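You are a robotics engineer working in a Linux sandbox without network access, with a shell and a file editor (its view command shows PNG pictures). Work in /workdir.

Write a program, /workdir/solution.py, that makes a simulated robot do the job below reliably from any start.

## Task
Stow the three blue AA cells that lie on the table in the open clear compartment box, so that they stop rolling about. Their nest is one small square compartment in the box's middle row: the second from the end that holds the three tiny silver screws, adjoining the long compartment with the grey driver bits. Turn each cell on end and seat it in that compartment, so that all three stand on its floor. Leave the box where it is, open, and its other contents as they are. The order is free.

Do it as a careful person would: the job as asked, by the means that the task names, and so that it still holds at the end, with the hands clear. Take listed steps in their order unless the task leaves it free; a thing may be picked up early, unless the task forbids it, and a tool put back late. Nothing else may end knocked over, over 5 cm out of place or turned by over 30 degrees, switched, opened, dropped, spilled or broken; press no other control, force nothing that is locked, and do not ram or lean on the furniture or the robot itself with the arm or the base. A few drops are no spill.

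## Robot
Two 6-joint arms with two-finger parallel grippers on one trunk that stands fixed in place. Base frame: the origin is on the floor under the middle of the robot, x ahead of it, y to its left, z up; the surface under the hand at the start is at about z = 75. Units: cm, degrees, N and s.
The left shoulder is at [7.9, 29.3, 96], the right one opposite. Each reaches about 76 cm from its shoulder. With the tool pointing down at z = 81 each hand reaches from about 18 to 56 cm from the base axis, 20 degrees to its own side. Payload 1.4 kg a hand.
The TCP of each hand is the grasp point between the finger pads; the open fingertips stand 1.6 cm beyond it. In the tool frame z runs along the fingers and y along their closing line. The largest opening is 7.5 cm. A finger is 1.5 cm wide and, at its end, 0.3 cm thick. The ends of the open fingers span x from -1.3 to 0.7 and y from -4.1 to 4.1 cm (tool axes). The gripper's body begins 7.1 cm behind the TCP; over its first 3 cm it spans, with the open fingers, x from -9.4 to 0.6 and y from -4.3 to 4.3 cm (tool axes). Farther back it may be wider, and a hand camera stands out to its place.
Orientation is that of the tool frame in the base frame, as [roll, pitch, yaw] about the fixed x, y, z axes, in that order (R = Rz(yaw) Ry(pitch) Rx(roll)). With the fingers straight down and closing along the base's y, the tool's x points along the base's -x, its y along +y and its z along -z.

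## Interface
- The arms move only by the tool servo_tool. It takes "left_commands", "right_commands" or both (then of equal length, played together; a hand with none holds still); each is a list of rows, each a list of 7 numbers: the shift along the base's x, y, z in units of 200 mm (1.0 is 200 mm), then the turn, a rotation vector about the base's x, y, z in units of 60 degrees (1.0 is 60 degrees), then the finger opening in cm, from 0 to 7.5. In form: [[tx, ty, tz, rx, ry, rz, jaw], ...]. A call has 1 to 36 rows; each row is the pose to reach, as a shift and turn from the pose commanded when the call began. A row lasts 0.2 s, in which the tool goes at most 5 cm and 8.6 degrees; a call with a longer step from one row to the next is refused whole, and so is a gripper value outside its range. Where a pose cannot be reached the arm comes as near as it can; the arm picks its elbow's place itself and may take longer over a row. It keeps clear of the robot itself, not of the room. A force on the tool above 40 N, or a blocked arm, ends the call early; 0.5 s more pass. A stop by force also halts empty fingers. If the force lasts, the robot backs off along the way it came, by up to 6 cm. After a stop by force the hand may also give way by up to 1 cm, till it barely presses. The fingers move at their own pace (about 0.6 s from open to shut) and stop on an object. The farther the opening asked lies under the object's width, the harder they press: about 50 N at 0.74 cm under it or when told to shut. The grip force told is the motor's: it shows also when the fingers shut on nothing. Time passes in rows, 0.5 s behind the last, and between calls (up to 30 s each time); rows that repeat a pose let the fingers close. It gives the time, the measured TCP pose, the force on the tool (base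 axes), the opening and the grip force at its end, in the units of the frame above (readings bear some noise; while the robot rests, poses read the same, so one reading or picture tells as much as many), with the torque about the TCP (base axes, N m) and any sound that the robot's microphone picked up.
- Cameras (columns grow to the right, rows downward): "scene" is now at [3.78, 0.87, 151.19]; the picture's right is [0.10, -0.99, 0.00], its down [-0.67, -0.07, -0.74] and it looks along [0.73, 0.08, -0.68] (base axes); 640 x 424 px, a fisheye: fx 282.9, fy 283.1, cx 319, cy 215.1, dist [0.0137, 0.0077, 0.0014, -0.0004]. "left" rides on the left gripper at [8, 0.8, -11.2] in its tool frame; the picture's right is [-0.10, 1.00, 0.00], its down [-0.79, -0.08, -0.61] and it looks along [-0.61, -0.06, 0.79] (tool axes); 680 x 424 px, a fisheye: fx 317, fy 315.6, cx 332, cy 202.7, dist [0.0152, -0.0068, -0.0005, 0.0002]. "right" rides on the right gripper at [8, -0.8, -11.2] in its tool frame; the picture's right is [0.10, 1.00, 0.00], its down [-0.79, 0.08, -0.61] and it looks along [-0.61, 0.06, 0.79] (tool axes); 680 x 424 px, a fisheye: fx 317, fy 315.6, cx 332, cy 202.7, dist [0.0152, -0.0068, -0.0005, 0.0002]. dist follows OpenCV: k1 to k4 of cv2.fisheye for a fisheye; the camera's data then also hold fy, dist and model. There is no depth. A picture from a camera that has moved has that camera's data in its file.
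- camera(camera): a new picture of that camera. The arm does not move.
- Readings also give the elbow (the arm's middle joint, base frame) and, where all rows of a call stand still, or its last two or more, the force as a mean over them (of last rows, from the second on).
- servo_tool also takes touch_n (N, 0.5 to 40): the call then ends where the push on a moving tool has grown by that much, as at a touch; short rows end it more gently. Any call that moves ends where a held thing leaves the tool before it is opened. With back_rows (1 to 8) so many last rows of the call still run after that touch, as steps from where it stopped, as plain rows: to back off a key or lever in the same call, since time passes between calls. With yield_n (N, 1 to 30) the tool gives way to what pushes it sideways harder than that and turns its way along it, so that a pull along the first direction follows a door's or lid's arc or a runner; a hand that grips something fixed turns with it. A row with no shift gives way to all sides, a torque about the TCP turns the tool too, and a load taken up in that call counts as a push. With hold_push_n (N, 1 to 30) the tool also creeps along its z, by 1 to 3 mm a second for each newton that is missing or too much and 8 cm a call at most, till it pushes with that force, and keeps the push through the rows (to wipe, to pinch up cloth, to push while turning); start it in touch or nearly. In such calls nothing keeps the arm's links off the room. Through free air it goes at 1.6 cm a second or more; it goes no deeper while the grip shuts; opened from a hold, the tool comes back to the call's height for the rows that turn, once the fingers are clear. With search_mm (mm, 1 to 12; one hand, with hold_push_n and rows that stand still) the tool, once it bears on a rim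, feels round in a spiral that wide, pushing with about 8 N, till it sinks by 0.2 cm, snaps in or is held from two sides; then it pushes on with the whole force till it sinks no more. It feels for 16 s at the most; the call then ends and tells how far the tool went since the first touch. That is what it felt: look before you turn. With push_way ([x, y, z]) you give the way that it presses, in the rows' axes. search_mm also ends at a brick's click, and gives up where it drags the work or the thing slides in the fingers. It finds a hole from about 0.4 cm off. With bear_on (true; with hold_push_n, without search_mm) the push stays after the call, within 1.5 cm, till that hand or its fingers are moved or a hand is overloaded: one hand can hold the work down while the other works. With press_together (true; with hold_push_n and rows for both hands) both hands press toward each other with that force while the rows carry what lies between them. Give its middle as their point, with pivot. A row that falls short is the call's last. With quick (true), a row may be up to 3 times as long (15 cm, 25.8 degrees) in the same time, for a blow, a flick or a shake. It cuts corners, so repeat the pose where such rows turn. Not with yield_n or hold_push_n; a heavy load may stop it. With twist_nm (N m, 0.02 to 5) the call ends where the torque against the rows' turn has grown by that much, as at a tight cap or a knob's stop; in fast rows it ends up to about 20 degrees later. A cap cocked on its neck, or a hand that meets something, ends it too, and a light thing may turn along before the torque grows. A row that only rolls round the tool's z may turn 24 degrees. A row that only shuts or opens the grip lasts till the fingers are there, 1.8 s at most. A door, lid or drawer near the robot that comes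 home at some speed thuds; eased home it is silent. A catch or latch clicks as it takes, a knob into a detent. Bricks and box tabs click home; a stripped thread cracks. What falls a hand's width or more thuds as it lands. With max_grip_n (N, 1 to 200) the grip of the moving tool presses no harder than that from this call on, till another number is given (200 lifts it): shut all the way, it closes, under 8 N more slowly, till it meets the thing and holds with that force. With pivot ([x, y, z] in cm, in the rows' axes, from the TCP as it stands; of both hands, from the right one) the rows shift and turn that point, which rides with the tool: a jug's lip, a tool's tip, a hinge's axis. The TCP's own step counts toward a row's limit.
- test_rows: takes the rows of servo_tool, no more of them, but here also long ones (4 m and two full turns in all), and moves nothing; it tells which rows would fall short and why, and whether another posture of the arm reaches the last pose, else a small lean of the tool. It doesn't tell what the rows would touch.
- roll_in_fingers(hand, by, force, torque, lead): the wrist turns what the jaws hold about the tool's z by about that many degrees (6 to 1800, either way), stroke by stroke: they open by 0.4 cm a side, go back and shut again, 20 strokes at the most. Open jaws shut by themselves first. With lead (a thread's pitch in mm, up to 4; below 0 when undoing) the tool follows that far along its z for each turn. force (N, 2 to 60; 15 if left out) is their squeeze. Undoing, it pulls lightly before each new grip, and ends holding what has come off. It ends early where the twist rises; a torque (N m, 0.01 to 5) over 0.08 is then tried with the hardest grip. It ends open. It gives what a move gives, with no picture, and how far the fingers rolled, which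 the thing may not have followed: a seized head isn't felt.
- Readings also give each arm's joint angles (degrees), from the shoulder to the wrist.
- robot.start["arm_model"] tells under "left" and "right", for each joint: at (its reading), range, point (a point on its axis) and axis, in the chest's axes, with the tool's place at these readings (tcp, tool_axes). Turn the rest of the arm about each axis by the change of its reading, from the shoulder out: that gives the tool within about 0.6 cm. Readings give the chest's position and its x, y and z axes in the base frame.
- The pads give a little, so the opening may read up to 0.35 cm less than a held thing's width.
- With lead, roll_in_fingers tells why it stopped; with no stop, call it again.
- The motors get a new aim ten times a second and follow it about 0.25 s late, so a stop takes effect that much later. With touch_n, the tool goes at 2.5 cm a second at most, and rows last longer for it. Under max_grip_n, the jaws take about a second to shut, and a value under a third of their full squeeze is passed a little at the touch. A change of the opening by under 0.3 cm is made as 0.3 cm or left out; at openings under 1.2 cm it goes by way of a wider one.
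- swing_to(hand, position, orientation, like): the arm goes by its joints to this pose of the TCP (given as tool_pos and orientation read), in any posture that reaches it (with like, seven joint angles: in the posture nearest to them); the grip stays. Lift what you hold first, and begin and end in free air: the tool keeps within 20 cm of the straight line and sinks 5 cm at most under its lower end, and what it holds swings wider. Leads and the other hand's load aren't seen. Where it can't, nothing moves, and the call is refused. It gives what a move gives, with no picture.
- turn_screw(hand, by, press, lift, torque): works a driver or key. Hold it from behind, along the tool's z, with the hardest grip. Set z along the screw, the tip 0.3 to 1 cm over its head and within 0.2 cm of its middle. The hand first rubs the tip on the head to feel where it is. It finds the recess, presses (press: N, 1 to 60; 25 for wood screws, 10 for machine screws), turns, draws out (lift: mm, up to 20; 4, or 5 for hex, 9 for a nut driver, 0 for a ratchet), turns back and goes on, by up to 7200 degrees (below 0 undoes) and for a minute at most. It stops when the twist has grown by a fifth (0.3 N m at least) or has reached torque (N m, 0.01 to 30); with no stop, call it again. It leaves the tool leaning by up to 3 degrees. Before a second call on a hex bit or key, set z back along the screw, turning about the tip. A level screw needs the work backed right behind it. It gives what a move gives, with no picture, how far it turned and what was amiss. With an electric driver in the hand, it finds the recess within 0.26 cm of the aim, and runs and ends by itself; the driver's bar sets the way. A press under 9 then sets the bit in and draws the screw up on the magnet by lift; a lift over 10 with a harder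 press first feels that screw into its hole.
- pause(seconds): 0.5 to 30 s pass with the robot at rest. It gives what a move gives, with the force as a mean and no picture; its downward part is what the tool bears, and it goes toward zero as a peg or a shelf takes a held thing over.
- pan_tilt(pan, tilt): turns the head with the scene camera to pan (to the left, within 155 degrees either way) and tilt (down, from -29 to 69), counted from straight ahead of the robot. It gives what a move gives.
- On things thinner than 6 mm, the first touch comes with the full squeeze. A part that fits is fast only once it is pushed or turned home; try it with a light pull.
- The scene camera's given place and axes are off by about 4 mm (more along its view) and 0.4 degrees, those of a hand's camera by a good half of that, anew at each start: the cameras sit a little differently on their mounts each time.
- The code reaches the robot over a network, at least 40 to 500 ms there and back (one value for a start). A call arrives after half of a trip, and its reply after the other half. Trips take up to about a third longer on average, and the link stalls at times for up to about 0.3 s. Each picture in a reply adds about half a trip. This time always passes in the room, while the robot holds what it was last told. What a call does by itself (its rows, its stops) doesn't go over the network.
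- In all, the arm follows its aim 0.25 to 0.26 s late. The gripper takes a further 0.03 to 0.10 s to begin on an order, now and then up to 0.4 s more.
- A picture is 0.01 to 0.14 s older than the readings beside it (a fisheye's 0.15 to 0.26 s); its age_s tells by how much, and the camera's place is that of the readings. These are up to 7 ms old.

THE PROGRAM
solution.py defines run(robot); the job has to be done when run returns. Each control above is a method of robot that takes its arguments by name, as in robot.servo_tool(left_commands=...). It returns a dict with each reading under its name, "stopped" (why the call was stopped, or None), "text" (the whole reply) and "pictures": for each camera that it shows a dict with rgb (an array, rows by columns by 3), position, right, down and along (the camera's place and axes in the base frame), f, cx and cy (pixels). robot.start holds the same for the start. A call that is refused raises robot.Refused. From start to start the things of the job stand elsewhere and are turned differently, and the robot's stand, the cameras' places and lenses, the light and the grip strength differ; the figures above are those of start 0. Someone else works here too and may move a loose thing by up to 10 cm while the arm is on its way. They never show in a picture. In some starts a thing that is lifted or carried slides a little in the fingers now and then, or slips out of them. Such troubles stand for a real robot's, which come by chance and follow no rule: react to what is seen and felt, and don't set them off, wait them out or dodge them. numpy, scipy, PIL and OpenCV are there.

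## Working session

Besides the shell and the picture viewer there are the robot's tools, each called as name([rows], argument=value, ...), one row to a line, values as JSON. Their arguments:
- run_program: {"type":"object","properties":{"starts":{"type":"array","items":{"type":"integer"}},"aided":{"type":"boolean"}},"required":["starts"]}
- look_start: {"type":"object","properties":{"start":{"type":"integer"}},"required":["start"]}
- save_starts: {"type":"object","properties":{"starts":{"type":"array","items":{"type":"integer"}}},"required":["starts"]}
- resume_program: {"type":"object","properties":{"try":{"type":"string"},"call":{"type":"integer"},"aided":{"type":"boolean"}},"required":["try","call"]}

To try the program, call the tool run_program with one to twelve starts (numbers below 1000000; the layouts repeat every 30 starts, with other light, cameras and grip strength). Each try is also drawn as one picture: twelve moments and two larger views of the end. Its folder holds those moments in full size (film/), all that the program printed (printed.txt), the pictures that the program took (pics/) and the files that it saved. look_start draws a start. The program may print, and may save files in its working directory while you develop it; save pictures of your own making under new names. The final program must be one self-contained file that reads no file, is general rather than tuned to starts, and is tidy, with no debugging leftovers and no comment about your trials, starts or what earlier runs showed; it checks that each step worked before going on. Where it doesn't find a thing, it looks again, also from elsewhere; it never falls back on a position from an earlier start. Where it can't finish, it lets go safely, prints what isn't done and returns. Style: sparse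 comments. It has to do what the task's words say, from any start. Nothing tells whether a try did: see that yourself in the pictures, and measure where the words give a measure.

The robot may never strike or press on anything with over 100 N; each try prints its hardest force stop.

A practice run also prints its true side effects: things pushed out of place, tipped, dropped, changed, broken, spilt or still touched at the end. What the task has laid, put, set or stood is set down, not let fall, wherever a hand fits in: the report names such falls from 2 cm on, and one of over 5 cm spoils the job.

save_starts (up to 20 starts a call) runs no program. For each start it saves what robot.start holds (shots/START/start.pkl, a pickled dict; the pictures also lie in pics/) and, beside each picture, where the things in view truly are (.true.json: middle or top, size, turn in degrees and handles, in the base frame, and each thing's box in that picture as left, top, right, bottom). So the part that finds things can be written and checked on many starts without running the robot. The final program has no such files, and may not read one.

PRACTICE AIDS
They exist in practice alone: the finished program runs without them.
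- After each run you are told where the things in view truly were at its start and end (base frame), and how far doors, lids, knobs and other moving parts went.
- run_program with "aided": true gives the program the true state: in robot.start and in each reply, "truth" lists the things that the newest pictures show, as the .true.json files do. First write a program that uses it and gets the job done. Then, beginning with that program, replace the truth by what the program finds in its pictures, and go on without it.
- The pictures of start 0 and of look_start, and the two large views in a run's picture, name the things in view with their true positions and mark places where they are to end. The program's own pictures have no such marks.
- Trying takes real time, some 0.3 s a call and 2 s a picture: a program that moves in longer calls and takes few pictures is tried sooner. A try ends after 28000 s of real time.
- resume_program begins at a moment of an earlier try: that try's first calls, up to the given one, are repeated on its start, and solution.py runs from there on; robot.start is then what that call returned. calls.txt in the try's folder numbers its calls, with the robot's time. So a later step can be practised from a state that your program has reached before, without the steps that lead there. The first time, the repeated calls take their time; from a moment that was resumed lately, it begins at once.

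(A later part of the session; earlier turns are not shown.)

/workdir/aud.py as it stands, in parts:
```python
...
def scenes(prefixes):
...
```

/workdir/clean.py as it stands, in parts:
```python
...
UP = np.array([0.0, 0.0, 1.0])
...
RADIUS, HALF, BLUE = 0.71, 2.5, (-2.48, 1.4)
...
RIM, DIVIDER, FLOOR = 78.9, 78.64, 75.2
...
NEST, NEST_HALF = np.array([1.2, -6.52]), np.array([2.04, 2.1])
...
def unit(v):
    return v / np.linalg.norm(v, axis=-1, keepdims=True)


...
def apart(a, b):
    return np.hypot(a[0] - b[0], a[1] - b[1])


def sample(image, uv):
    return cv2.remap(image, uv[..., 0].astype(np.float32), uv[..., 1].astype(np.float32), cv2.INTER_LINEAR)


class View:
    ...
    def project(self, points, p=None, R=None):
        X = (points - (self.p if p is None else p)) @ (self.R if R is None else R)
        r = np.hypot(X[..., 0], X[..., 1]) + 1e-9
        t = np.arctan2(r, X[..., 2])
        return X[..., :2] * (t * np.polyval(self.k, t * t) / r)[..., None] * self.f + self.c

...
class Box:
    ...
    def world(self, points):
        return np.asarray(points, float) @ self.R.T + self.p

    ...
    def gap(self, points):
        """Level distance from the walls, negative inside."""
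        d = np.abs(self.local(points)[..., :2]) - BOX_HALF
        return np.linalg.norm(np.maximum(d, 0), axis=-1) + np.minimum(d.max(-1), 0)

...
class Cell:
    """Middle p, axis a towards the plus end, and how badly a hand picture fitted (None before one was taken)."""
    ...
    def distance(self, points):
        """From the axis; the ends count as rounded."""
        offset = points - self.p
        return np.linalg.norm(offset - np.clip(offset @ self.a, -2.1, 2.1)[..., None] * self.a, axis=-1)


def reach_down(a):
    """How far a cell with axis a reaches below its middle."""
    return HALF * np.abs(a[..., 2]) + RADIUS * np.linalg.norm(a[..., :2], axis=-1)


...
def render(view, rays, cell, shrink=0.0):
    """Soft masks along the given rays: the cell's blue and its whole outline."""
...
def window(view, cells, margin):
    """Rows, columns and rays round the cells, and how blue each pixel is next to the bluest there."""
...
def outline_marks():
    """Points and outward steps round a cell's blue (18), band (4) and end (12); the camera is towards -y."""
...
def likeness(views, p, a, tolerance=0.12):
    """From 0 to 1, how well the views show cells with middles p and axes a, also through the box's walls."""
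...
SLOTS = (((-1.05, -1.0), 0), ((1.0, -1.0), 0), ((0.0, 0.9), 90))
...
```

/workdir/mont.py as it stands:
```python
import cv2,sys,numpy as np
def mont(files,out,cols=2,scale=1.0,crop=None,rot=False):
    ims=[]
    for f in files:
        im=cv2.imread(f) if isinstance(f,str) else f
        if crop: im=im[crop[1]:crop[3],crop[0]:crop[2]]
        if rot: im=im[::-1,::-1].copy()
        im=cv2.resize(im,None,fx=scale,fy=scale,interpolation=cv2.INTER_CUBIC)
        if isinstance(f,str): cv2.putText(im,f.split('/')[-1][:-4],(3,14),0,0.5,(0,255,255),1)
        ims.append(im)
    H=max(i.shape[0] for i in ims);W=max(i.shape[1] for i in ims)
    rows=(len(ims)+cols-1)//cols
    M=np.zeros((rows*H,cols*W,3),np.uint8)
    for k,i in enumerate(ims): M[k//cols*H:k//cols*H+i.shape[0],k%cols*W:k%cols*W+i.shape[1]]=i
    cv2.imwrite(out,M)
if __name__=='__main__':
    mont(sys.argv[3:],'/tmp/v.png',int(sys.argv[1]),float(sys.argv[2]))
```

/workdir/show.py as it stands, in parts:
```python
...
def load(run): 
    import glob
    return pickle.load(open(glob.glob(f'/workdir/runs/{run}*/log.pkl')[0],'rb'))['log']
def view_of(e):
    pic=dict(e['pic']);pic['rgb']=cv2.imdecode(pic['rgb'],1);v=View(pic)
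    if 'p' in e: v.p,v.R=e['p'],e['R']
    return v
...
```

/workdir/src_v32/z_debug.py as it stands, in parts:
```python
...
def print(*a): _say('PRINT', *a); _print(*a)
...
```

```bash
cd /workdir && grep -E "seated|NOTE|PRINT" runs/036_start1034/dbg.txt; echo; grep -E "seated|NOTE|PRINT|REPLY" runs/036_start1037/dbg.txt; echo; grep -h -E "\] seated" runs/03[01]_*/dbg.txt runs/02[5-9]_*/dbg.txt | grep -o "score [0-9.]*" | cut -d' ' -f2 | sort -n | head -20 | tr '\n' ' '; echo; grep -E "NOTE (rejected|stray)" runs/0[23]*/dbg.txt | cut -c1-170 | head -40; ls *.py | tr '\n' ' '; ls runs/035_start1034/pics | grep -E "^(32[0-9]|36[0-9]|37[0-9])"; cat runs/035_start1034/pics/323_right.json
```

```text
[95 171s] seated [-1.12 -0.89 77.61] lean 0+ dir 42 score 0.77 err [ 0.08  0.09 -0.09] yaw 170.0 tilt 90
[189 339s] seated [ 0.94 -0.92 77.64] lean 3+ dir 170 score 0.73 err [ 0.04  0.06 -0.06] yaw -8.0 tilt 90
[189 339s] seated [-1.16 -1.   77.63] lean 3+ dir 52 score 0.72 err [ 0.04 -0.02 -0.07] yaw 166.0 tilt 90
[282 497s] seated [ 0.47  0.57 77.64] lean 4+ dir 116 score 0.75 err [ 0.07 -0.05 -0.06] yaw 164.0 tilt 90
[282 497s] seated [-1.19 -1.01 77.61] lean 1+ dir 28 score 0.70 err [ 0.01 -0.03 -0.09] yaw 164.0 tilt 90
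[282 497s] seated [ 0.85 -0.87 77.61] lean 1+ dir -78 score 0.62 err [-0.05  0.11 -0.09] yaw 164.0 tilt 90

[100 186s] seated [-0.99 -1.1  77.61] lean 1+ dir -3 score 0.81 err [-0.09 -0.02 -0.09] yaw 170.0 tilt 90
[195 373s] seated [ 1.06 -0.97 77.62] lean 2+ dir -124 score 0.77 err [ 0.06  0.11 -0.08] yaw 166.0 tilt 90
[195 373s] seated [-0.97 -1.08 77.61] lean 1+ dir 53 score 0.75 err [ 0.03  0.   -0.09] yaw 166.0 tilt 90
[284 543s] seated [-0.07  0.61 77.63] lean 2+ dir 140 score 0.77 err [ 0.03 -0.01 -0.07] yaw -139.0 tilt 90
[284 543s] seated [-0.92 -1.08 77.61] lean 1+ dir -15 score 0.70 err [-0.02  0.   -0.09] yaw 164.0 tilt 90
[284 543s] seated [ 1.1  -0.99 77.62] lean 2+ dir -131 score 0.66 err [ 0.1   0.09 -0.08] yaw 164.0 tilt 90

0.67 0.68 0.69 0.69 0.69 0.70 0.70 0.71 0.71 0.71 0.72 0.72 0.73 0.73 0.73 0.73 0.74 0.74 0.74 0.75 
runs/022_start24/dbg.txt:[84 157s] NOTE stray [ 0.49 -4.92 77.6 ] lean 32+ dir -16 score 0.82 err [ 0.09  0.16 -0.1 ] yaw 167.0 tilt 81
runs/022_start24/dbg.txt:[118 216s] NOTE rejected [-5.99 -1.05 77.95] lean 26- dir -73 score 0.43 err [ 1.31 20.03  2.25] yaw 105.0 tilt 92
runs/022_start24/dbg.txt:[193 351s] NOTE stray [ 0.47 -4.88 77.57] lean 37+ dir -38 score 0.84 err [-0.13  0.1  -0.03] yaw 141.0 tilt 127
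runs/022_start24/dbg.txt:[216 394s] NOTE stray [ 0.23 -5.51 77.55] lean 36+ dir 0 score 0.79 err [-0.07  0.17 -0.05] yaw -180.0 tilt 105
runs/022_start24/dbg.txt:[225 415s] NOTE stray [ 0.24 -5.54 77.5 ] lean 38+ dir 0 score 0.81 err [-0.06  0.14 -0.1 ] yaw -180.0 tilt 105
runs/022_start24/dbg.txt:[234 436s] NOTE stray [ 0.23 -5.54 77.55] lean 37+ dir 0 score 0.79 err [-0.07  0.14 -0.05] yaw -180.0 tilt 105
runs/022_start24/dbg.txt:[243 456s] NOTE stray [ 0.24 -5.53 77.53] lean 37+ dir -0 score 0.79 err [-0.06  0.15 -0.07] yaw -180.0 tilt 105
runs/022_start24/dbg.txt:[252 477s] NOTE stray [ 0.24 -5.53 77.53] lean 37+ dir -0 score 0.81 err [-0.06  0.15 -0.07] yaw -180.0 tilt 105
runs/022_start24/dbg.txt:[261 498s] NOTE stray [ 0.24 -5.53 77.53] lean 37+ dir -0 score 0.80 err [-0.06  0.15 -0.07] yaw -180.0 tilt 105
runs/022_start24/dbg.txt:[270 518s] NOTE stray [ 0.26 -5.51 77.54] lean 36+ dir 1 score 0.79 err [-0.04  0.17 -0.06] yaw -180.0 tilt 105
runs/022_start24/dbg.txt:[279 539s] NOTE stray [ 0.27 -5.51 77.51] lean 38+ dir -1 score 0.81 err [-0.03  0.17 -0.09] yaw -180.0 tilt 105
runs/022_start24/dbg.txt:[288 560s] NOTE stray [ 0.2  -5.52 77.66] lean 37+ dir 0 score 0.81 err [-0.1   0.16  0.06] yaw -180.0 tilt 105
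runs/022_start27/dbg.txt:[249 458s] NOTE stray [ 1.34  3.11 79.25] lean 88- dir -120 score 0.89 err [ 0.04  0.09 -0.15] yaw -119.0 tilt 64
runs/022_start27/dbg.txt:[249 458s] NOTE stray [ 1.3   0.81 77.9 ] lean 86- dir 81 score 0.63 err [0.3  1.89 0.2 ] yaw 166.0 tilt 90
runs/022_start27/dbg.txt:[278 510s] NOTE rejected [-5.36 -0.95 77.8 ] lean 30- dir -120 score 0.43 err [-4.66  0.03  0.1 ] yaw 167.0 tilt 90
runs/022_start27/dbg.txt:[347 647s] NOTE stray [ 0.24 -4.85 77.65] lean 27+ dir -90 score 0.82 err [ 0.04  0.13 -0.05] yaw 92.0 tilt 73
runs/022_start27/dbg.txt:[380 709s] NOTE rejected [-5.45 -0.57 77.69] lean 20- dir -172 score 0.44 err [-4.75  0.41 -0.01] yaw 166.0 tilt 90
runs/023_start2/dbg.txt:[90 168s] NOTE stray [-1.16 -4.29 77.62] lean 1+ dir 129 score 0.65 err [ 0.04  0.09 -0.08] yaw 114.0 tilt 90
runs/023_start2/dbg.txt:[152 260s] NOTE stray [-0.05 -4.43 77.82] lean 1+ dir 179 score 0.73 err [-0.05  0.15  0.12] yaw 175.0 tilt 90
runs/023_start24/dbg.txt:[186 354s] NOTE stray [ 4.43 -1.17 77.69] lean 22+ dir -37 score 0.81 err [ 0.03  0.11 -0.11] yaw 144.0 tilt 77
runs/023_start25/dbg.txt:[86 148s] NOTE rejected [ 6.52  5.51 76.6 ] lean 71- dir -94 score 0.41 err [10.02 16.99  0.9 ] yaw 57.0 tilt 156
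runs/023_start25/dbg.txt:[226 386s] NOTE stray [-0.71 -5.06 77.6 ] lean 31+ dir -146 score 0.77 err [ 0.09  0.12 -0.1 ] yaw 34.0 tilt 107
runs/023_start26/dbg.txt:[281 478s] NOTE stray [ 0.8   1.76 79.36] lean 89- dir 52 score 0.89 err [-0.6  -0.76 -0.04] yaw -129.0 tilt 141
runs/023_start26/dbg.txt:[376 656s] NOTE stray [-0.3  -4.61 77.56] lean 44+ dir -139 score 0.84 err [0.   0.17 0.06] yaw 38.0 tilt 65
runs/023_start28/dbg.txt:[185 313s] NOTE stray [-0.61 -3.61 77.52] lean 37+ dir 139 score 0.77 err [ 0.09  0.07 -0.08] yaw -42.0 tilt 59
runs/023_start28/dbg.txt:[211 352s] NOTE stray [-0.72 -3.54 77.57] lean 34+ dir 140 score 0.88 err [-0.02  0.14 -0.13] yaw -41.0 tilt 64
runs/023_start28/dbg.txt:[370 603s] NOTE stray [-0.81 -4.84 77.58] lean 33+ dir -133 score 0.82 err [ 0.09  0.14 -0.12] yaw 48.0 tilt 61
runs/023_start29/dbg.txt:[151 292s] NOTE stray [ 1.11 -3.65 77.73] lean 26+ dir 83 score 0.88 err [ 0.01  0.03 -0.07] yaw -103.0 tilt 63
runs/023_start29/dbg.txt:[356 662s] NOTE stray [-0.07 -0.35 82.59] lean 1+ dir 110 score 0.85 err [ 0.03  0.13 -0.11] yaw -79.0 tilt 90
runs/023_start29/dbg.txt:[380 708s] NOTE stray [ 3.69  3.68 77.51] lean 38- dir -135 score 0.62 err [ 0.09  0.06 -0.09] yaw -134.0 tilt 128
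runs/028_start140/dbg.txt:[318 567s] NOTE stray [ 4.63 -0.64 77.64] lean 4+ dir -167 score 0.69 err [ 0.13  0.04 -0.06] yaw 165.0 tilt 90
aud.py cal.py calls.py clean.py drop.py ed.py kin.py mkset.py mont.py show.py sm.py solution.py solution_v32_clean.py st.py summ.py t1.py t10.py t11.py t12.py t13.py t14.py t15.py t16.py t17.py t18.py t19.py t2.py t20.py t21.py t22.py t23.py t24.py t25.py t26.py t27.py t28.py t29.py t3.py t30.py t31.py t32.py t33.py t34.py t35.py t36.py t37.py t38.py t39.py t4.py t40.py t41.py t5.py t6.py t7.py t8.py t9.py vis0.py vis1.py vis2.py 323_right.json
323_right.png
325_right.json
325_right.png
328_right.json
328_right.png
360_left.json
360_left.png
365_right.json
365_right.png
368_right.json
368_right.png
370_right.json
370_right.png
376_scene.json
376_scene.png
378_right.json
378_right.png
{"position": [46.19, -27.9, 96.14], "right": [-0.9959, 0.0898, 0.0109], "down": [0.0656, 0.6336, 0.7708], "along": [0.0623, 0.7684, -0.6369], "f": 317.0, "cx": 332.0, "cy": 202.7, "fy": 315.6, "dist": [0.0152, -0.0068, -0.0005, 0.0002], "model": "fisheye", "age_s": 0.18}
```

```bash
cd /workdir && cat src/b_arm.py
```

```text
class Trouble(Exception):
    """A step did not work out."""


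# Where the box's rims show a hand camera to be at joint angles q.
Fix = namedtuple('Fix', 'q p R information score')


def tool(yaw, tilt):
    """Hand axes: jaws close level, fingers lean forward along yaw by tilt, the camera is behind."""
    return Rot.from_euler('ZY', [yaw, 180 - tilt], degrees=True).as_matrix()


def in_hand(cell, p, R):
    """The cell in the axes of the hand at p, R, once the jaws have centred it."""
    a = cell.a @ R
    return Cell((cell.p - p) @ R * [1, 0, 1], a * ([0, 1, 0] if abs(a[1]) > 0.8 else [1, 0, 1]))


def spread_about(lever, cm, degrees):
    """Covariance of a camera pose that is unsure by a shift and by a turn about a point at -lever."""
    M = np.eye(6)
    M[:3, 3:] = np.radians(np.cross(np.eye(3), lever).T)
    return M @ np.diag([cm ** 2] * 3 + [degrees ** 2] * 3) @ M.T


TIP = np.array([0.6, 0.0, 1.6])
FINGER = np.array([(0.6, 0, 1.6), (0.6, 0.3, 1.6), (0.6, 0.8, -1.2), (0.6, 1.8, -4), (0.6, 3, -6.5), (0.6, 0, -6.5),
                   (-1.3, 0, 1.0), (-3, 0, -1.2), (-8, 0, -6.5)])
JOINTS = [0, 1, 3, 4, 5, 6]
WIDE = 7.5
# The servo is unsteady with the elbow nearly straight.
ELBOW = (38, 152)

# Per joint, in degrees: backlash, error not worth a correction, and lead needed against friction.
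PLAY = np.array([0.17, 0, 0, 0.04, 0.09, 0.03])
SLACK = np.array([0.04, 0.06, 0.08, 0.1, 0.15, 0.25])
LEAD_UP = np.array([0.2, 0.55, 0.3, 0.15, 0.4, 0.35]) + PLAY
LEAD_DOWN = np.array([0.2, 0.8, 0.3, 0.25, 0.35, 0.3]) + PLAY

# Error model: joint offsets, joint sag, base shift, base turn, camera turn.
ERROR_MEAN = np.r_[np.zeros(6), 0, 0.2, 0.7, 1.3, 1.3, 0, np.zeros(9)]
ERROR_SPREAD = np.r_[1.5, 2, 2, 3.5, 3.5, 3.5, 0.01, 0.5, 0.5, 0.6, 0.8, 0.01, 1.5, 1.5, 0.8, 0.4, 1.2, 1.2, [0.25] * 3]


class Arm:
    def __init__(self, robot, name):
        self.robot, self.name, self.side = robot, name, 1 if name == 'left' else -1
        start = robot.start
        model, chest, origin = start['arm_model'][name], np.array(start['chest axes']).T, start['chest position']
        self.zero, self.limits = np.array(model['at'])[JOINTS], np.array(model['range'])[JOINTS]
        self.points = np.array(model['point'])[JOINTS] @ chest.T + origin
        self.axes = unit(np.array(model['axis'])[JOINTS] @ chest.T)
        self.tcp = chest @ model['tcp'] + origin, Rot.from_matrix(chest @ np.array(model['tool_axes']).T).as_matrix()
        self.shoulder = self.points[0]
        self.error, self.fixes, self.tips = ERROR_MEAN.copy(), [], []
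        self.motor, self.play, self.command, self.jaw = self.zero, np.zeros(6), self.zero, WIDE
        self.read(start)
        view, (p, R) = View(start['pictures'][name]), self.chain(self.motor)[:2]
        self.mount, self.mount_R = (view.p - p) @ R, R.T @ view.R
        self.mount_shift, self.trail = np.zeros(3), []

    def chain(self, q):
        """Nominal TCP pose, joint axes and joint points."""
        R, t, axes, points = np.eye(3), np.zeros(3), np.zeros((6, 3)), np.zeros((6, 3))
        for i, step in enumerate(rot(self.axes * (q - self.zero)[:, None])):
            axes[i], points[i] = R @ self.axes[i], R @ self.points[i] + t
            t, R = t + R @ (self.points[i] - step @ self.points[i]), R @ step
        return R @ self.tcp[0] + t, R @ self.tcp[1], axes, points

    def load(self, q):
        p, _, axes, points = self.chain(q)
        return (np.cross((points[5] + p) / 2 - points, -UP) * axes).sum(1) / 40

    def pose(self, q=None):
        """The TCP's true pose as far as the error model knows it."""
        q = (self.q if q is None else q) + self.error[:6]
        p, R = self.chain(q + self.error[6:12] * self.load(q))[:2]
        base = rot(self.error[15:18])
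        return self.shoulder + self.error[12:15] + base @ (p - self.shoulder), base @ R

    def camera_pose(self, q):
        p, R = self.pose(q)
        skew = rot(self.error[18:])
        return p + R @ (TIP + skew @ (self.mount + self.mount_shift - TIP)), R @ skew @ self.mount_R

    def solve(self, p, R, seed=None, margin=2.5):
        """Joint angles for a true pose, or None."""
        base = rot(self.error[15:18])
        p, R = self.shoulder + (p - self.shoulder - self.error[12:15]) @ base, base.T @ R
        q = (self.zero if seed is None else seed) + self.error[:6]
        for _ in range(30):
            at, axes_now, axes, points = self.chain(q)
            miss = np.r_[p - at, np.radians(20 * turn(R @ axes_now.T))]
            if np.linalg.norm(miss) < 0.005:
                q = q - self.error[6:12] * self.load(q - self.error[6:12] * self.load(q)) - self.error[:6]
                free = min(*(q - self.limits[:, 0]), *(self.limits[:, 1] - q), q[2] - ELBOW[0], ELBOW[1] - q[2])
                return q if free > margin else None
            J = np.vstack([np.cross(axes, at - points).T, 20 * axes.T])
            step = np.degrees(np.linalg.solve(J.T @ J + 0.3 * np.eye(6), J.T @ miss))
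            q = np.clip(q + step * min(1, 25 / np.abs(step).max()), self.limits[:, 0] - 8, self.limits[:, 1] + 8)
        return None

    def read(self, reply):
        """Take over the readings; the finer pose reading sharpens the rounded joint angles."""
        q = np.array(reply[self.name + '_joint angles'])[JOINTS]
        p, R, axes, points = self.chain(q)
        told = Rot.from_euler('xyz', reply[self.name + '_orientation'], degrees=True).as_matrix()
        A = np.vstack([np.radians(np.cross(axes, p - points).T) * 7, axes.T, np.eye(6)])
        miss = np.r_[(reply[self.name + '_tool_pos'] - p) * 7, turn(told @ R.T), np.zeros(6)]
        q = q + np.linalg.lstsq(A, miss, rcond=None)[0]
        self.play = np.clip(self.play - (q - self.motor), -PLAY, PLAY)
        self.motor, self.q, self.opening = q, q + self.play, reply[self.name + '_opening']

    def stride(self, a, b):
        """How many rows the step between two joint poses needs."""
        (p0, R0), (p1, R1) = self.chain(a)[:2], self.chain(b)[:2]
        return max(np.linalg.norm(p1 - p0) / 4.5, np.linalg.norm(turn(R1 @ R0.T)) / 8, np.abs(b - a).max() / 8)

    def send(self, commands):
        steps = []
        for a, b in zip([self.command] + commands, commands):
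            steps += list(np.linspace(a, b, int(self.stride(a, b)) + 2)[1:])
        for first in range(0, len(steps), 36):
            batch, (p0, R0) = steps[first:first + 36], self.chain(self.command)[:2]
            poses = [self.chain(q)[:2] for q in batch]
            rows = [np.r_[(p - p0) / 20, turn(R @ R0.T) / 60, self.jaw].tolist() for p, R in poses]
            reply = self.robot.servo_tool(**{self.name + '_commands': rows})
            self.read(reply)
            self.command = batch[-1]
            if reply['stopped'] or 'out of reach' in reply['text']:
                self.command = self.motor
                raise Trouble(f"the {self.name} arm stopped: {reply['stopped'] or 'out of reach'}")

    def follow(self, path, rest=0, slack=SLACK):
        """Run through joint poses, leading each joint by its friction."""
        at, command, commands = self.q, self.command, []
        for q in path:
            step = q - at
            command = np.where(step > slack, np.maximum(q + LEAD_UP, command + 0.6 * step),
                               np.where(step < -slack, np.minimum(q - LEAD_DOWN, command + 0.6 * step), command))
            command = np.clip(command, q - LEAD_DOWN - 1, q + LEAD_UP + 1)
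            at = np.where(np.abs(step) > slack, q, at)
            commands.append(command)
        self.trail += path
        self.send(commands + commands[-1:] * rest)

    def miss(self, q):
        return np.linalg.norm(self.pose()[0] - self.pose(q)[0])

    def pressing(self):
        """Whether the shoulder is held up by more than its friction."""
        return self.command[1] - self.motor[1] > LEAD_UP[1] + 0.85

    def settle(self, q, within, at_most):
        """Correct the pose a few times, without leaning on whatever holds the hand off it."""
        for _ in range(3):
            if self.miss(q) < within or self.pressing():
                break
            self.follow([q])
        miss = self.miss(q)
        if self.pressing() or miss > within + 0.1:
            self.relax()
        if miss > at_most:
            raise Trouble(f'something is in the way of the {self.name} hand')

    def relax(self):
        self.send([self.motor + (LEAD_UP - LEAD_DOWN) / 2])

    def line(self, p, R, step=2.5, start=None):
        """Joint poses along a straight line, or None."""
        q = self.q if start is None else start
        (p0, R0), path = self.pose(q), []
        angle = turn(R @ R0.T)
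        count = int(max(np.linalg.norm(p - p0) / step, np.linalg.norm(angle) / min(2 * step, 5))) + 1
        for t in np.arange(1, count + 1) / count:
            q = self.solve(p0 + t * (p - p0), rot(t * angle) @ R0, q, margin=1)
            if q is None:
                return None
            path.append(q)
        return path

    def sweep(self, start, end):
        """Joint poses along a joint-space line."""
        probes = np.linspace(start, end, 5)
        return list(np.linspace(start, end, int(5.5 * max(map(self.stride, probes, probes[1:]))) + 2)[1:])

    def move(self, p, R, step=2.5, within=None, at_most=0.5):
        path = self.line(p, R, step)
        if path is None:
            raise Trouble(f'the {self.name} arm cannot reach {np.round(p, 1)}')
        self.follow(path)
        if within:
            self.settle(path[-1], within, at_most)

    def rise(self, height, step=1.5):
        """Go up, and also inwards where the reach ends."""
        p, R = self.pose()
        for inwards in (0, 0.3, 0.8, 1.5):
            path = self.line(p + height * (UP + inwards * unit(level(self.shoulder - p, 0))), R, step)
            if path:
                return self.follow(path)
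        raise Trouble(f'the {self.name} arm cannot rise')

    def creep(self, p, R):
        """Go to a pose in short steps; False as soon as the hand is held off its line."""
        path = self.line(p, R, 0.55)
        for q in path or []:
            for allowed in (0.3, 0.35, 0.45):
                self.follow([q])
                if self.miss(q) < allowed:
                    break
            else:
                return False
        return path is not None

    def touch_down(self, p, R, start=0.9):
        """Lower from start above p until the hand is held up, then take the pressure off."""
        for i, height in enumerate(np.r_[np.arange(start, 0.4, -0.4), np.arange(0.2, -1.2, -0.25)]):
            path = self.line(p + height * UP, R, step=0.4)
            if path is None:
                break
            self.follow(path, slack=SLACK * (1 if i < 2 else np.array([3, 1, 1, 1, 3, 3])))
            if i and self.pose()[0][2] - p[2] - height > 0.33:
                self.relax()
                return self.pose()[0][2] - p[2]
        raise Trouble('nothing was felt under the cell')

    def grip(self, opening):
        self.jaw, self.trail = min(opening, WIDE), [self.q]
        self.send([self.command] * 2)

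    def holding(self):
        return self.jaw == 0 and self.opening > 0.9

    def pinch(self, cell):
        """Shut the jaws on a cell and return it in the hand's axes."""
        held, opening = in_hand(cell, *self.pose()), self.jaw
        self.grip(0)
        if abs(self.opening + 0.1 - 2 * (HALF if abs(held.a[1]) > 0.8 else RADIUS)) > 0.35:
            self.grip(opening)
            raise Trouble('the jaws missed the cell')
        return held

    def put_back(self):
        """Take a held cell back along the way it came, till it rests."""
        trail = self.trail[:np.argmin([np.abs(q - self.q).max() for q in self.trail]) + 1]
        p, R = self.pose(trail[0])
        self.follow([q for q in trail[::-1] if np.linalg.norm(self.pose(q)[0] - p) > 1.2] or [self.q])
        self.touch_down(p, R)

    def release(self):
        self.grip(self.opening + 1)

    def swing(self, q):
        """Go by the joints; this also makes the commanded pose known again."""
        p, R = self.chain(q)[:2]
        self.read(self.robot.swing_to(hand=self.name, position=p.tolist(), like=np.insert(q, 2, 0).tolist(),
                                      orientation=Rot.from_matrix(R).as_euler('xyz', degrees=True).tolist()))
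        self.command = q

    def look(self):
        """A hand picture, taken at rest, with the camera's pose as the error model has it."""
        p0, R0, axes, points = self.chain(self.motor)
        last = p0 + R0 @ self.mount
        for _ in range(4):
            view = View(self.robot.camera(camera=self.name)['pictures'][self.name])
            if np.linalg.norm(view.p - last) < 0.25:
                break
            last = view.p
        R = view.R @ self.mount_R.T
        J = np.vstack([np.radians(np.cross(axes, p0 - points).T) * 7, axes.T, 0.3 * np.eye(6)])
        shift = np.r_[(view.p - R @ self.mount - p0) * 7, turn(R @ R0.T), np.zeros(6)]
        self.motor = self.motor + np.linalg.lstsq(J, shift, rcond=None)[0]
        view.q = self.q = self.motor + self.play
        for side in (1, -1):
            finger = (FINGER + [0, self.opening / 2, 0]) * [1, side, 1]
            outline = view.project(finger, self.mount + self.mount_shift, self.mount_R)
            cv2.fillConvexPoly(view.hidden, cv2.convexHull(outline.astype(np.int32)), 1)
        view.p, view.R = self.camera_pose(view.q)
        return view

    def note_fingertips(self, view):
        """Place the camera on the hand by where it sees the open fingertips."""
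        view.p, view.R = self.mount, self.mount_R
        tips = TIP + np.outer([-1, 1], [0, self.opening / 2 + 0.11, 0])
        off_ray = [np.eye(3) - np.outer(d, d) for d in view.rays([fingertip(view, uv) for uv in view.project(tips)])]
        A, b = np.vstack(off_ray), np.concatenate([M @ (tip - self.mount) for M, tip in zip(off_ray, tips)])
        if np.isfinite(A).all():
            shift = np.linalg.lstsq(A, b, rcond=None)[0]
            if np.linalg.norm(A @ shift - b) < 0.06 and np.linalg.norm(shift) < 1.3:
                self.tips.append(shift)
                self.mount_shift = np.median(self.tips, axis=0)
        view.p, view.R = self.camera_pose(view.q)

    def sight(self, view, box, cm, degrees):
        """A fix on the box, with the hand's pose taken as unsure by so much."""
        view.p, view.R = self.camera_pose(view.q)
        return Fix(view.q, *locate_camera(view, box, spread_about(view.p - self.pose(view.q)[0], cm, degrees)))

    def calibrate(self, trust_last=False):
        """Fit the error model to all fixes; the last one may be made to hold exactly."""
        for doubt in (30, 10, 4, 2.5, 2.5) if not trust_last else (2.5, 2.5):
            N, b = np.diag(ERROR_SPREAD ** -2), (ERROR_MEAN - self.error) / ERROR_SPREAD ** 2
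            for fix in self.fixes:
                q, p, R, information, _ = fix
                at, axes_now = self.camera_pose(q)
                tcp, hand, axes, points = self.chain(q + self.error[:6])

                def turning(directions, about):
                    return np.vstack([np.radians(np.cross(directions, at - about).T), directions.T])

                joints = turning(axes, points)
                J = np.hstack([joints, joints * self.load(q + self.error[:6]), np.eye(6, 3),
                               turning(np.eye(3), self.shoulder), turning(hand.T, tcp + hand @ TIP)])
                exact = trust_last and fix is self.fixes[-1]
                noise = np.diag([0.07 ** 2] * 3 + [0.15 ** 2] * 3) * (0.01 if exact else 1)
                W = np.linalg.inv(np.linalg.inv(information + 1e-3 * np.eye(6)) + noise)
                miss = np.r_[p - at, turn(R @ axes_now.T)]
                W = W if exact else W / (1 + miss @ W @ miss / (6 * doubt ** 2)) ** 2
                N, b = N + J.T @ W @ J, b + J.T @ W @ miss
            self.error = self.error + np.linalg.solve(N, b)
```

```bash
cd /workdir && cat aud.py; echo ------; cat mkset.py; echo -----; ls -la *.pkl /tmp/*.pkl 2>/dev/null; nproc; grep -l audit t*.py; ls runs/*/log.pkl | wc -l; du -sh runs
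```

```text
# dataset of audit views
from show import *
import glob
def scenes(prefixes):
    for d in sorted(sum([glob.glob(f'/workdir/runs/{p}*') for p in prefixes],[])):
        try: A=[e for e in pickle.load(open(d+'/log.pkl','rb'))['log'] if 'audit' in e]
        except OSError: continue
        tags=[]
        for e in A:
            if e['audit'][0] not in tags: tags.append(e['audit'][0])
        for tag in tags:
            E=[e for e in A if e['audit'][0]==tag]
            b=Box(*E[0]['box']['p'][:2],E[0]['box']['yaw'])
            T={}
            tb=[t for e in E for t in e['truth'] or [] if 'box' in t['name']]
            if not tb: tb=[t for e in pickle.load(open(d+'/log.pkl','rb'))['log'] for t in e['truth'] or [] if 'box' in t['name']]
            fr=Box(*tb[0]['centre'][:2],tb[0]['yaw']-90)
            for e in E:
                for t in e['truth']:
                    if 'battery' in t['name']: T[tuple(t['centre'])]=b.world(fr.local(t['centre']))
            yield d.split('/')[-1]+' '+tag,E,b,list(T.values())
------
# collect hand pictures with cells on the table: (picture entry, true Cell p,a in program frame)
from show import *
import glob,os
out=[]
for f in sorted(glob.glob('runs/*/log.pkl')):
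    try: D=pickle.load(open(f,'rb'))
    except Exception as ex: print(f,ex);continue
    if not isinstance(D,dict) or 'log' not in D: continue
    off=None;k=0
    for e in D['log']:
        if not isinstance(e,dict) or not e.get('truth'): continue
        b=[t for t in e['truth'] if t['name']=='compartment box']
        if b: off=Box(*b[0]['centre'][:2],b[0]['yaw']-90)
        if e['cam']=='scene' or 'box' not in e or off is None: continue
        box=Box(*e['box']['p'][:2],e['box']['yaw']);v=view_of(e)
        for t in e['truth']:
            if t['name']!='aa battery': continue
            p=box.world(off.local(t['centre']))
            if box.gap(p)<0.5: continue
            if abs(p[2]-75.7)<.11: a=-heading(t['yaw']+box.yaw-off.yaw)
            elif abs(p[2]-77.5)<.11 and t['size'][0]>4: a=UP
            else: continue
            uv=v.project(p);d=p-v.p
            if np.linalg.norm(d)<27 and 180<uv[0]<500 and 30<uv[1]<190 and -d[2]/np.linalg.norm(d)>.6 and (e['tool'][0][2]-p[2]>3):
                out.append(dict(e=e,p=p,a=a,run=f.split('/')[1]));k+=1
    print(f,k)
pickle.dump(out,open('set.pkl','wb'));print(len(out))
-----
-rw-r--r-- 1 agent agent     9473 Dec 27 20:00 /tmp/r41.pkl
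-rw-r--r-- 1 agent agent 29953375 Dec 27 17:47 set.pkl
2
t35.py
t37.py
88
4.4G	runs
```

```bash
cd /workdir && cat show.py; echo -----; cat t37.py; echo ----; python3 - <<'E'
from aud import *
n=0
for name,E,b,T in scenes(['02','03']):
    n+=1
print(n)
E
```

```text
# show.py RUN idx... : overlay fitted cells on logged pictures
import pickle,sys
exec(open('/workdir/clean.py').read())
from mont import mont
def load(run): 
    import glob
    return pickle.load(open(glob.glob(f'/workdir/runs/{run}*/log.pkl')[0],'rb'))['log']
def view_of(e):
    pic=dict(e['pic']);pic['rgb']=cv2.imdecode(pic['rgb'],1);v=View(pic)
    if 'p' in e: v.p,v.R=e['p'],e['R']
    return v
def draw(e,zoom=1,crop=None,box=False):
    v=view_of(e);im=v.rgb.astype(np.uint8)
    if crop: x0,y0,x1,y1=crop
    else: x0,y0,x1,y1=0,0,*v.size
    im=cv2.resize(im[y0:y1,x0:x1],None,fx=zoom,fy=zoom,interpolation=cv2.INTER_CUBIC)
    def pt(P): return tuple(np.round((v.project(P)+.5-[x0,y0])*zoom-.5).astype(int).tolist())
    for p,a in e.get('cells',[]):
        u=unit(np.cross(a,[.3,.2,1]));w=np.cross(a,u)
        for s,col in((HALF,(255,0,0)),(-HALF,(0,255,0))):
            for t in np.arange(0,6.28,.3): cv2.circle(im,pt(p+s*a+RADIUS*(np.cos(t)*u+np.sin(t)*w)),0 if zoom<2 else 1,col,-1)
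    if box and 'box' in e:
        for P in Box(*e['box']['p'][:2],e['box']['yaw']).rims()[0]: cv2.circle(im,pt(P),0,(255,0,255),-1)
    cv2.putText(im,'%d %s'%(e['n'],e['cam']),(4,16),0,.55,(255,0,0),2)
    return im
if __name__=='__main__':
    import argparse
    ap=argparse.ArgumentParser();ap.add_argument('run');ap.add_argument('n',type=int,nargs='*');ap.add_argument('-z',type=float,default=1);ap.add_argument('-c',type=int,nargs=4);ap.add_argument('-b',action='store_true');ap.add_argument('-k',type=int,default=2)
    a=ap.parse_args();L=load(a.run)
    if not a.n: print([(e['n'],e['cam'][0]) for e in L]);sys.exit()
    ims=[draw(e,a.z,a.c,a.b) for e in L if e['n'] in a.n]
    h=max(i.shape[0] for i in ims);w=max(i.shape[1] for i in ims);k=min(a.k,len(ims));out=np.zeros((-(-len(ims)//k)*h,k*w,3),np.uint8)
    for j,i in enumerate(ims): out[j//k*h:j//k*h+i.shape[0],j%k*w:j%k*w+i.shape[1]]=i
    cv2.imwrite('/tmp/v.png',out[...,::-1])
-----
# offline: finder + retrieval plan on audit scenes
from aud import *
import time
np.set_printoptions(suppress=True,precision=1)
class Rb: pass
for name,E,b,T in scenes(sys.argv[1:]):
    V=[view_of(e) for e in E[:3]];F=[];s=''
    inb=[t for t in T if b.gap(t)<0]
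    for k in range(len(inb)+1):
        c,v=find_in_box(V,b,F,[]);e=min([np.linalg.norm(c.p-t) for t in T] or [9]);s+=' | %.2f l%.0f e%.2f'%(v,c.lean,e)
        if k<len(inb):F.append(c)
    rb=Rb();rb.start=pickle.load(open(f'shots/{int(name.split("start")[1].split()[0])%30}/start.pkl','rb'));job=Job(rb);job.box=b
    job.seated=[c for c in F if c.lean<8 and (abs(b.local(c.p)[:2]-NEST)<NEST_HALF).all()];job.strays=[c for c in F if c not in job.seated]
    if job.strays:
        t=time.time()
        try:
            arm,c,p,R,NARROW=job.plan_retrieval();s+='  => %s %s lean %.0f att %s tipz %.1f %.1fs room %.2f held %s open %.1f'%(arm.name,'stray' if c in job.strays else 'SEATED',c.lean,np.array(attitude(R)),(p+R@TIP)[2],time.time()-t,b.room(p+finger_points(NARROW)@R.T,p+R@TIP).min(),in_hand(c,p,R).p,NARROW)
        except Trouble as e: s+='  => none'
    if job.strays: print(name[9:],s[s.index('=>'):])
----
150
```

```bash
cd /workdir && cat > t42.py <<'E'
# cache audit scenes (views + truth) for scoring experiments
from aud import *
S=[]
for name,E,b,T in scenes(['02','03']):
    S.append((name,[{k:e[k] for k in('pic','p','R')} for e in E[:3]],(b.p[0],b.p[1],b.yaw),[t for t in T if b.gap(t)<0]))
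pickle.dump(S,open('/tmp/aud.pkl','wb'))
print(len(S),np.bincount([len(s[3]) for s in S]))
E
python3 t42.py
cat > t43.py <<'E'
from show import *
from multiprocessing import Pool
np.set_printoptions(suppress=True,precision=2,linewidth=200)
S=pickle.load(open('/tmp/aud.pkl','rb'))
def like2(views,p,a,tolerance,masks,K):
    points,outward=outline_marks();total=weight=0
    centres=np.repeat(p[:,None],len(points),1)
    centres[:,22:]+=(HALF-0.08)*(np.sign(a[:,2:])*a)[:,None]
    W=np.r_[[0.3/18]*18,[0.2/14]*14,[0.1/4]*4,[0.25/12]*12]
    for view,mask in zip(views,masks):
        side=unit(np.cross(p-view.p,a));axes=np.stack([side,np.cross(a,side),a],1)
        uvs=[view.project(centres+(points+d*outward)@axes) for d in(-tolerance,tolerance)]
        inner,outer=(sample(view.blue_and_dark,uv) for uv in uvs)
        free=(1-sample(mask,uvs[0]))*(1-sample(mask,uvs[1]))
        contrast=(inner-outer)/[0.08,0.3]
        signed,edge=np.clip(contrast,-0.5,1),np.minimum(np.abs(contrast*[1,2]).max(-1),1)
        bluest=np.minimum(np.sort(inner[:,:18,0]*free[:,:18])[:,-3:].mean(1)/0.18,1)
        s=np.c_[signed[:,:18,0],signed[:,:14,1],edge[:,18:]];w=np.c_[free[:,:18],free[:,:14],free[:,18:]]*W
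        wb=0.15*free[:,:18].mean(1)
        total=total+(s*w).sum(1)+wb*bluest;weight=weight+w.sum(1)+wb
    return total/(weight+K*(len(views)-weight))
def cover(view,cells):
    m=np.zeros(view.gray.shape,np.float32)
    for c in cells:
        rows,cols,rays,_=window(view,[c],1.0);m[rows,cols]=np.maximum(m[rows,cols],render(view,rays,c,-0.5)[1])
    return m
def local(f,p0,found):
    rng=np.random.default_rng(0);p=p0[None]+0;a=UP[None]+0
    p=np.r_[p,p];a=np.r_[a,-a]
    for tol,keep in((0.35,20),(0.3,20),(0.2,20),(0.2,20),(0.12,10),(0.12,1)):
        steps=tol*rng.normal(size=(2,len(p),25,3))*(np.arange(25)>0)[:,None]
        p,a=(p[:,None]+0.6*steps[0]).reshape(-1,3),unit(a[:,None]+0.35*steps[1]).reshape(-1,3)
        p[:,2]=np.maximum(p[:,2],FLOOR-0.1+reach_down(a))
        v=f(p,a,tol);v[(np.linalg.norm(p-p0,axis=1)>0.8)|(np.abs(a[:,2])<0.99)]=-1
        for c,st in product(found,range(-2,3)): v[c.distance(p+st*a)<1.15]=-1
        b=np.argsort(-v)[:keep];p,a=p[b],a[b]
    return v.max(),Cell(p[0],a[0])
def one(s):
    name,E,b,T=s;b=Box(*b);V=[view_of(e) for e in E];out=[]
    st=[t for t in T if abs(t[2]-77.7)<.06 and (abs(b.local(t)[:2]-NEST)<1.6).all()]
    if len(st)!=len(T) or not st: return out
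    R=[local(lambda p,a,t:likeness(V,p,a,t),t,[]) for t in st];R.sort(key=lambda r:-r[0]);F=[]
    def scores(p0):
        M=[cover(v,F) for v in V]
        return [local(lambda p,a,t:likeness(V,p,a,t),p0,F)[0]]+[local(lambda p,a,t:like2(V,p,a,t,M,K),p0,F)[0] for K in(0,0.2,0.4)]
    for v,c in R:
        out.append((name,'true',len(st),len(F),R[0][0],scores(c.p)));F.append(c)
    for slot,_ in SLOTS:
        p0=b.world([*(NEST+slot),77.7])
        if all(apart(p0,t)>1.3 for t in st): out.append((name,'ghost',len(st),len(F),R[0][0],scores(p0)))
    return out
if __name__=='__main__':
    O=sum(Pool(2).map(one,S),[]);pickle.dump(O,open('/tmp/o43.pkl','wb'))
    for kind in('true','ghost'):
        for n,k in product((1,2,3),(0,1,2)):
            X=np.array([o[5] for o in O if o[1:4]==(kind,n,k)])
            if len(X): print(kind,n,k,len(X),'min',X.min(0),'med',np.median(X,0),'max',X.max(0))
E
time OMP_NUM_THREADS=1 python3 t43.py
```

```text
150 [ 3 56 49 42]
true 1 0 42 min [0.65 0.65 0.65 0.65] med [0.72 0.72 0.72 0.72] max [0.77 0.77 0.77 0.77]
true 2 0 40 min [0.62 0.62 0.62 0.62] med [0.69 0.69 0.69 0.69] max [0.75 0.75 0.75 0.75]
true 2 1 40 min [0.6  0.6  0.57 0.55] med [0.66 0.71 0.68 0.66] max [0.72 0.79 0.75 0.72]
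true 3 0 31 min [0.6 0.6 0.6 0.6] med [0.69 0.69 0.69 0.69] max [0.77 0.77 0.77 0.77]
true 3 1 31 min [0.58 0.58 0.54 0.51] med [0.65 0.66 0.64 0.62] max [0.7  0.72 0.69 0.68]
true 3 2 31 min [0.52 0.58 0.52 0.48] med [0.6  0.68 0.62 0.58] max [0.66 0.77 0.73 0.7 ]
ghost 1 1 84 min [0.14 0.14 0.14 0.13] med [0.25 0.21 0.2  0.2 ] max [0.35 0.29 0.26 0.25]
ghost 2 2 40 min [0.25 0.16 0.14 0.14] med [0.35 0.2  0.19 0.18] max [0.39 0.26 0.23 0.23]
real	0m37.663s
user	1m12.818s
sys	0m0.332s
```

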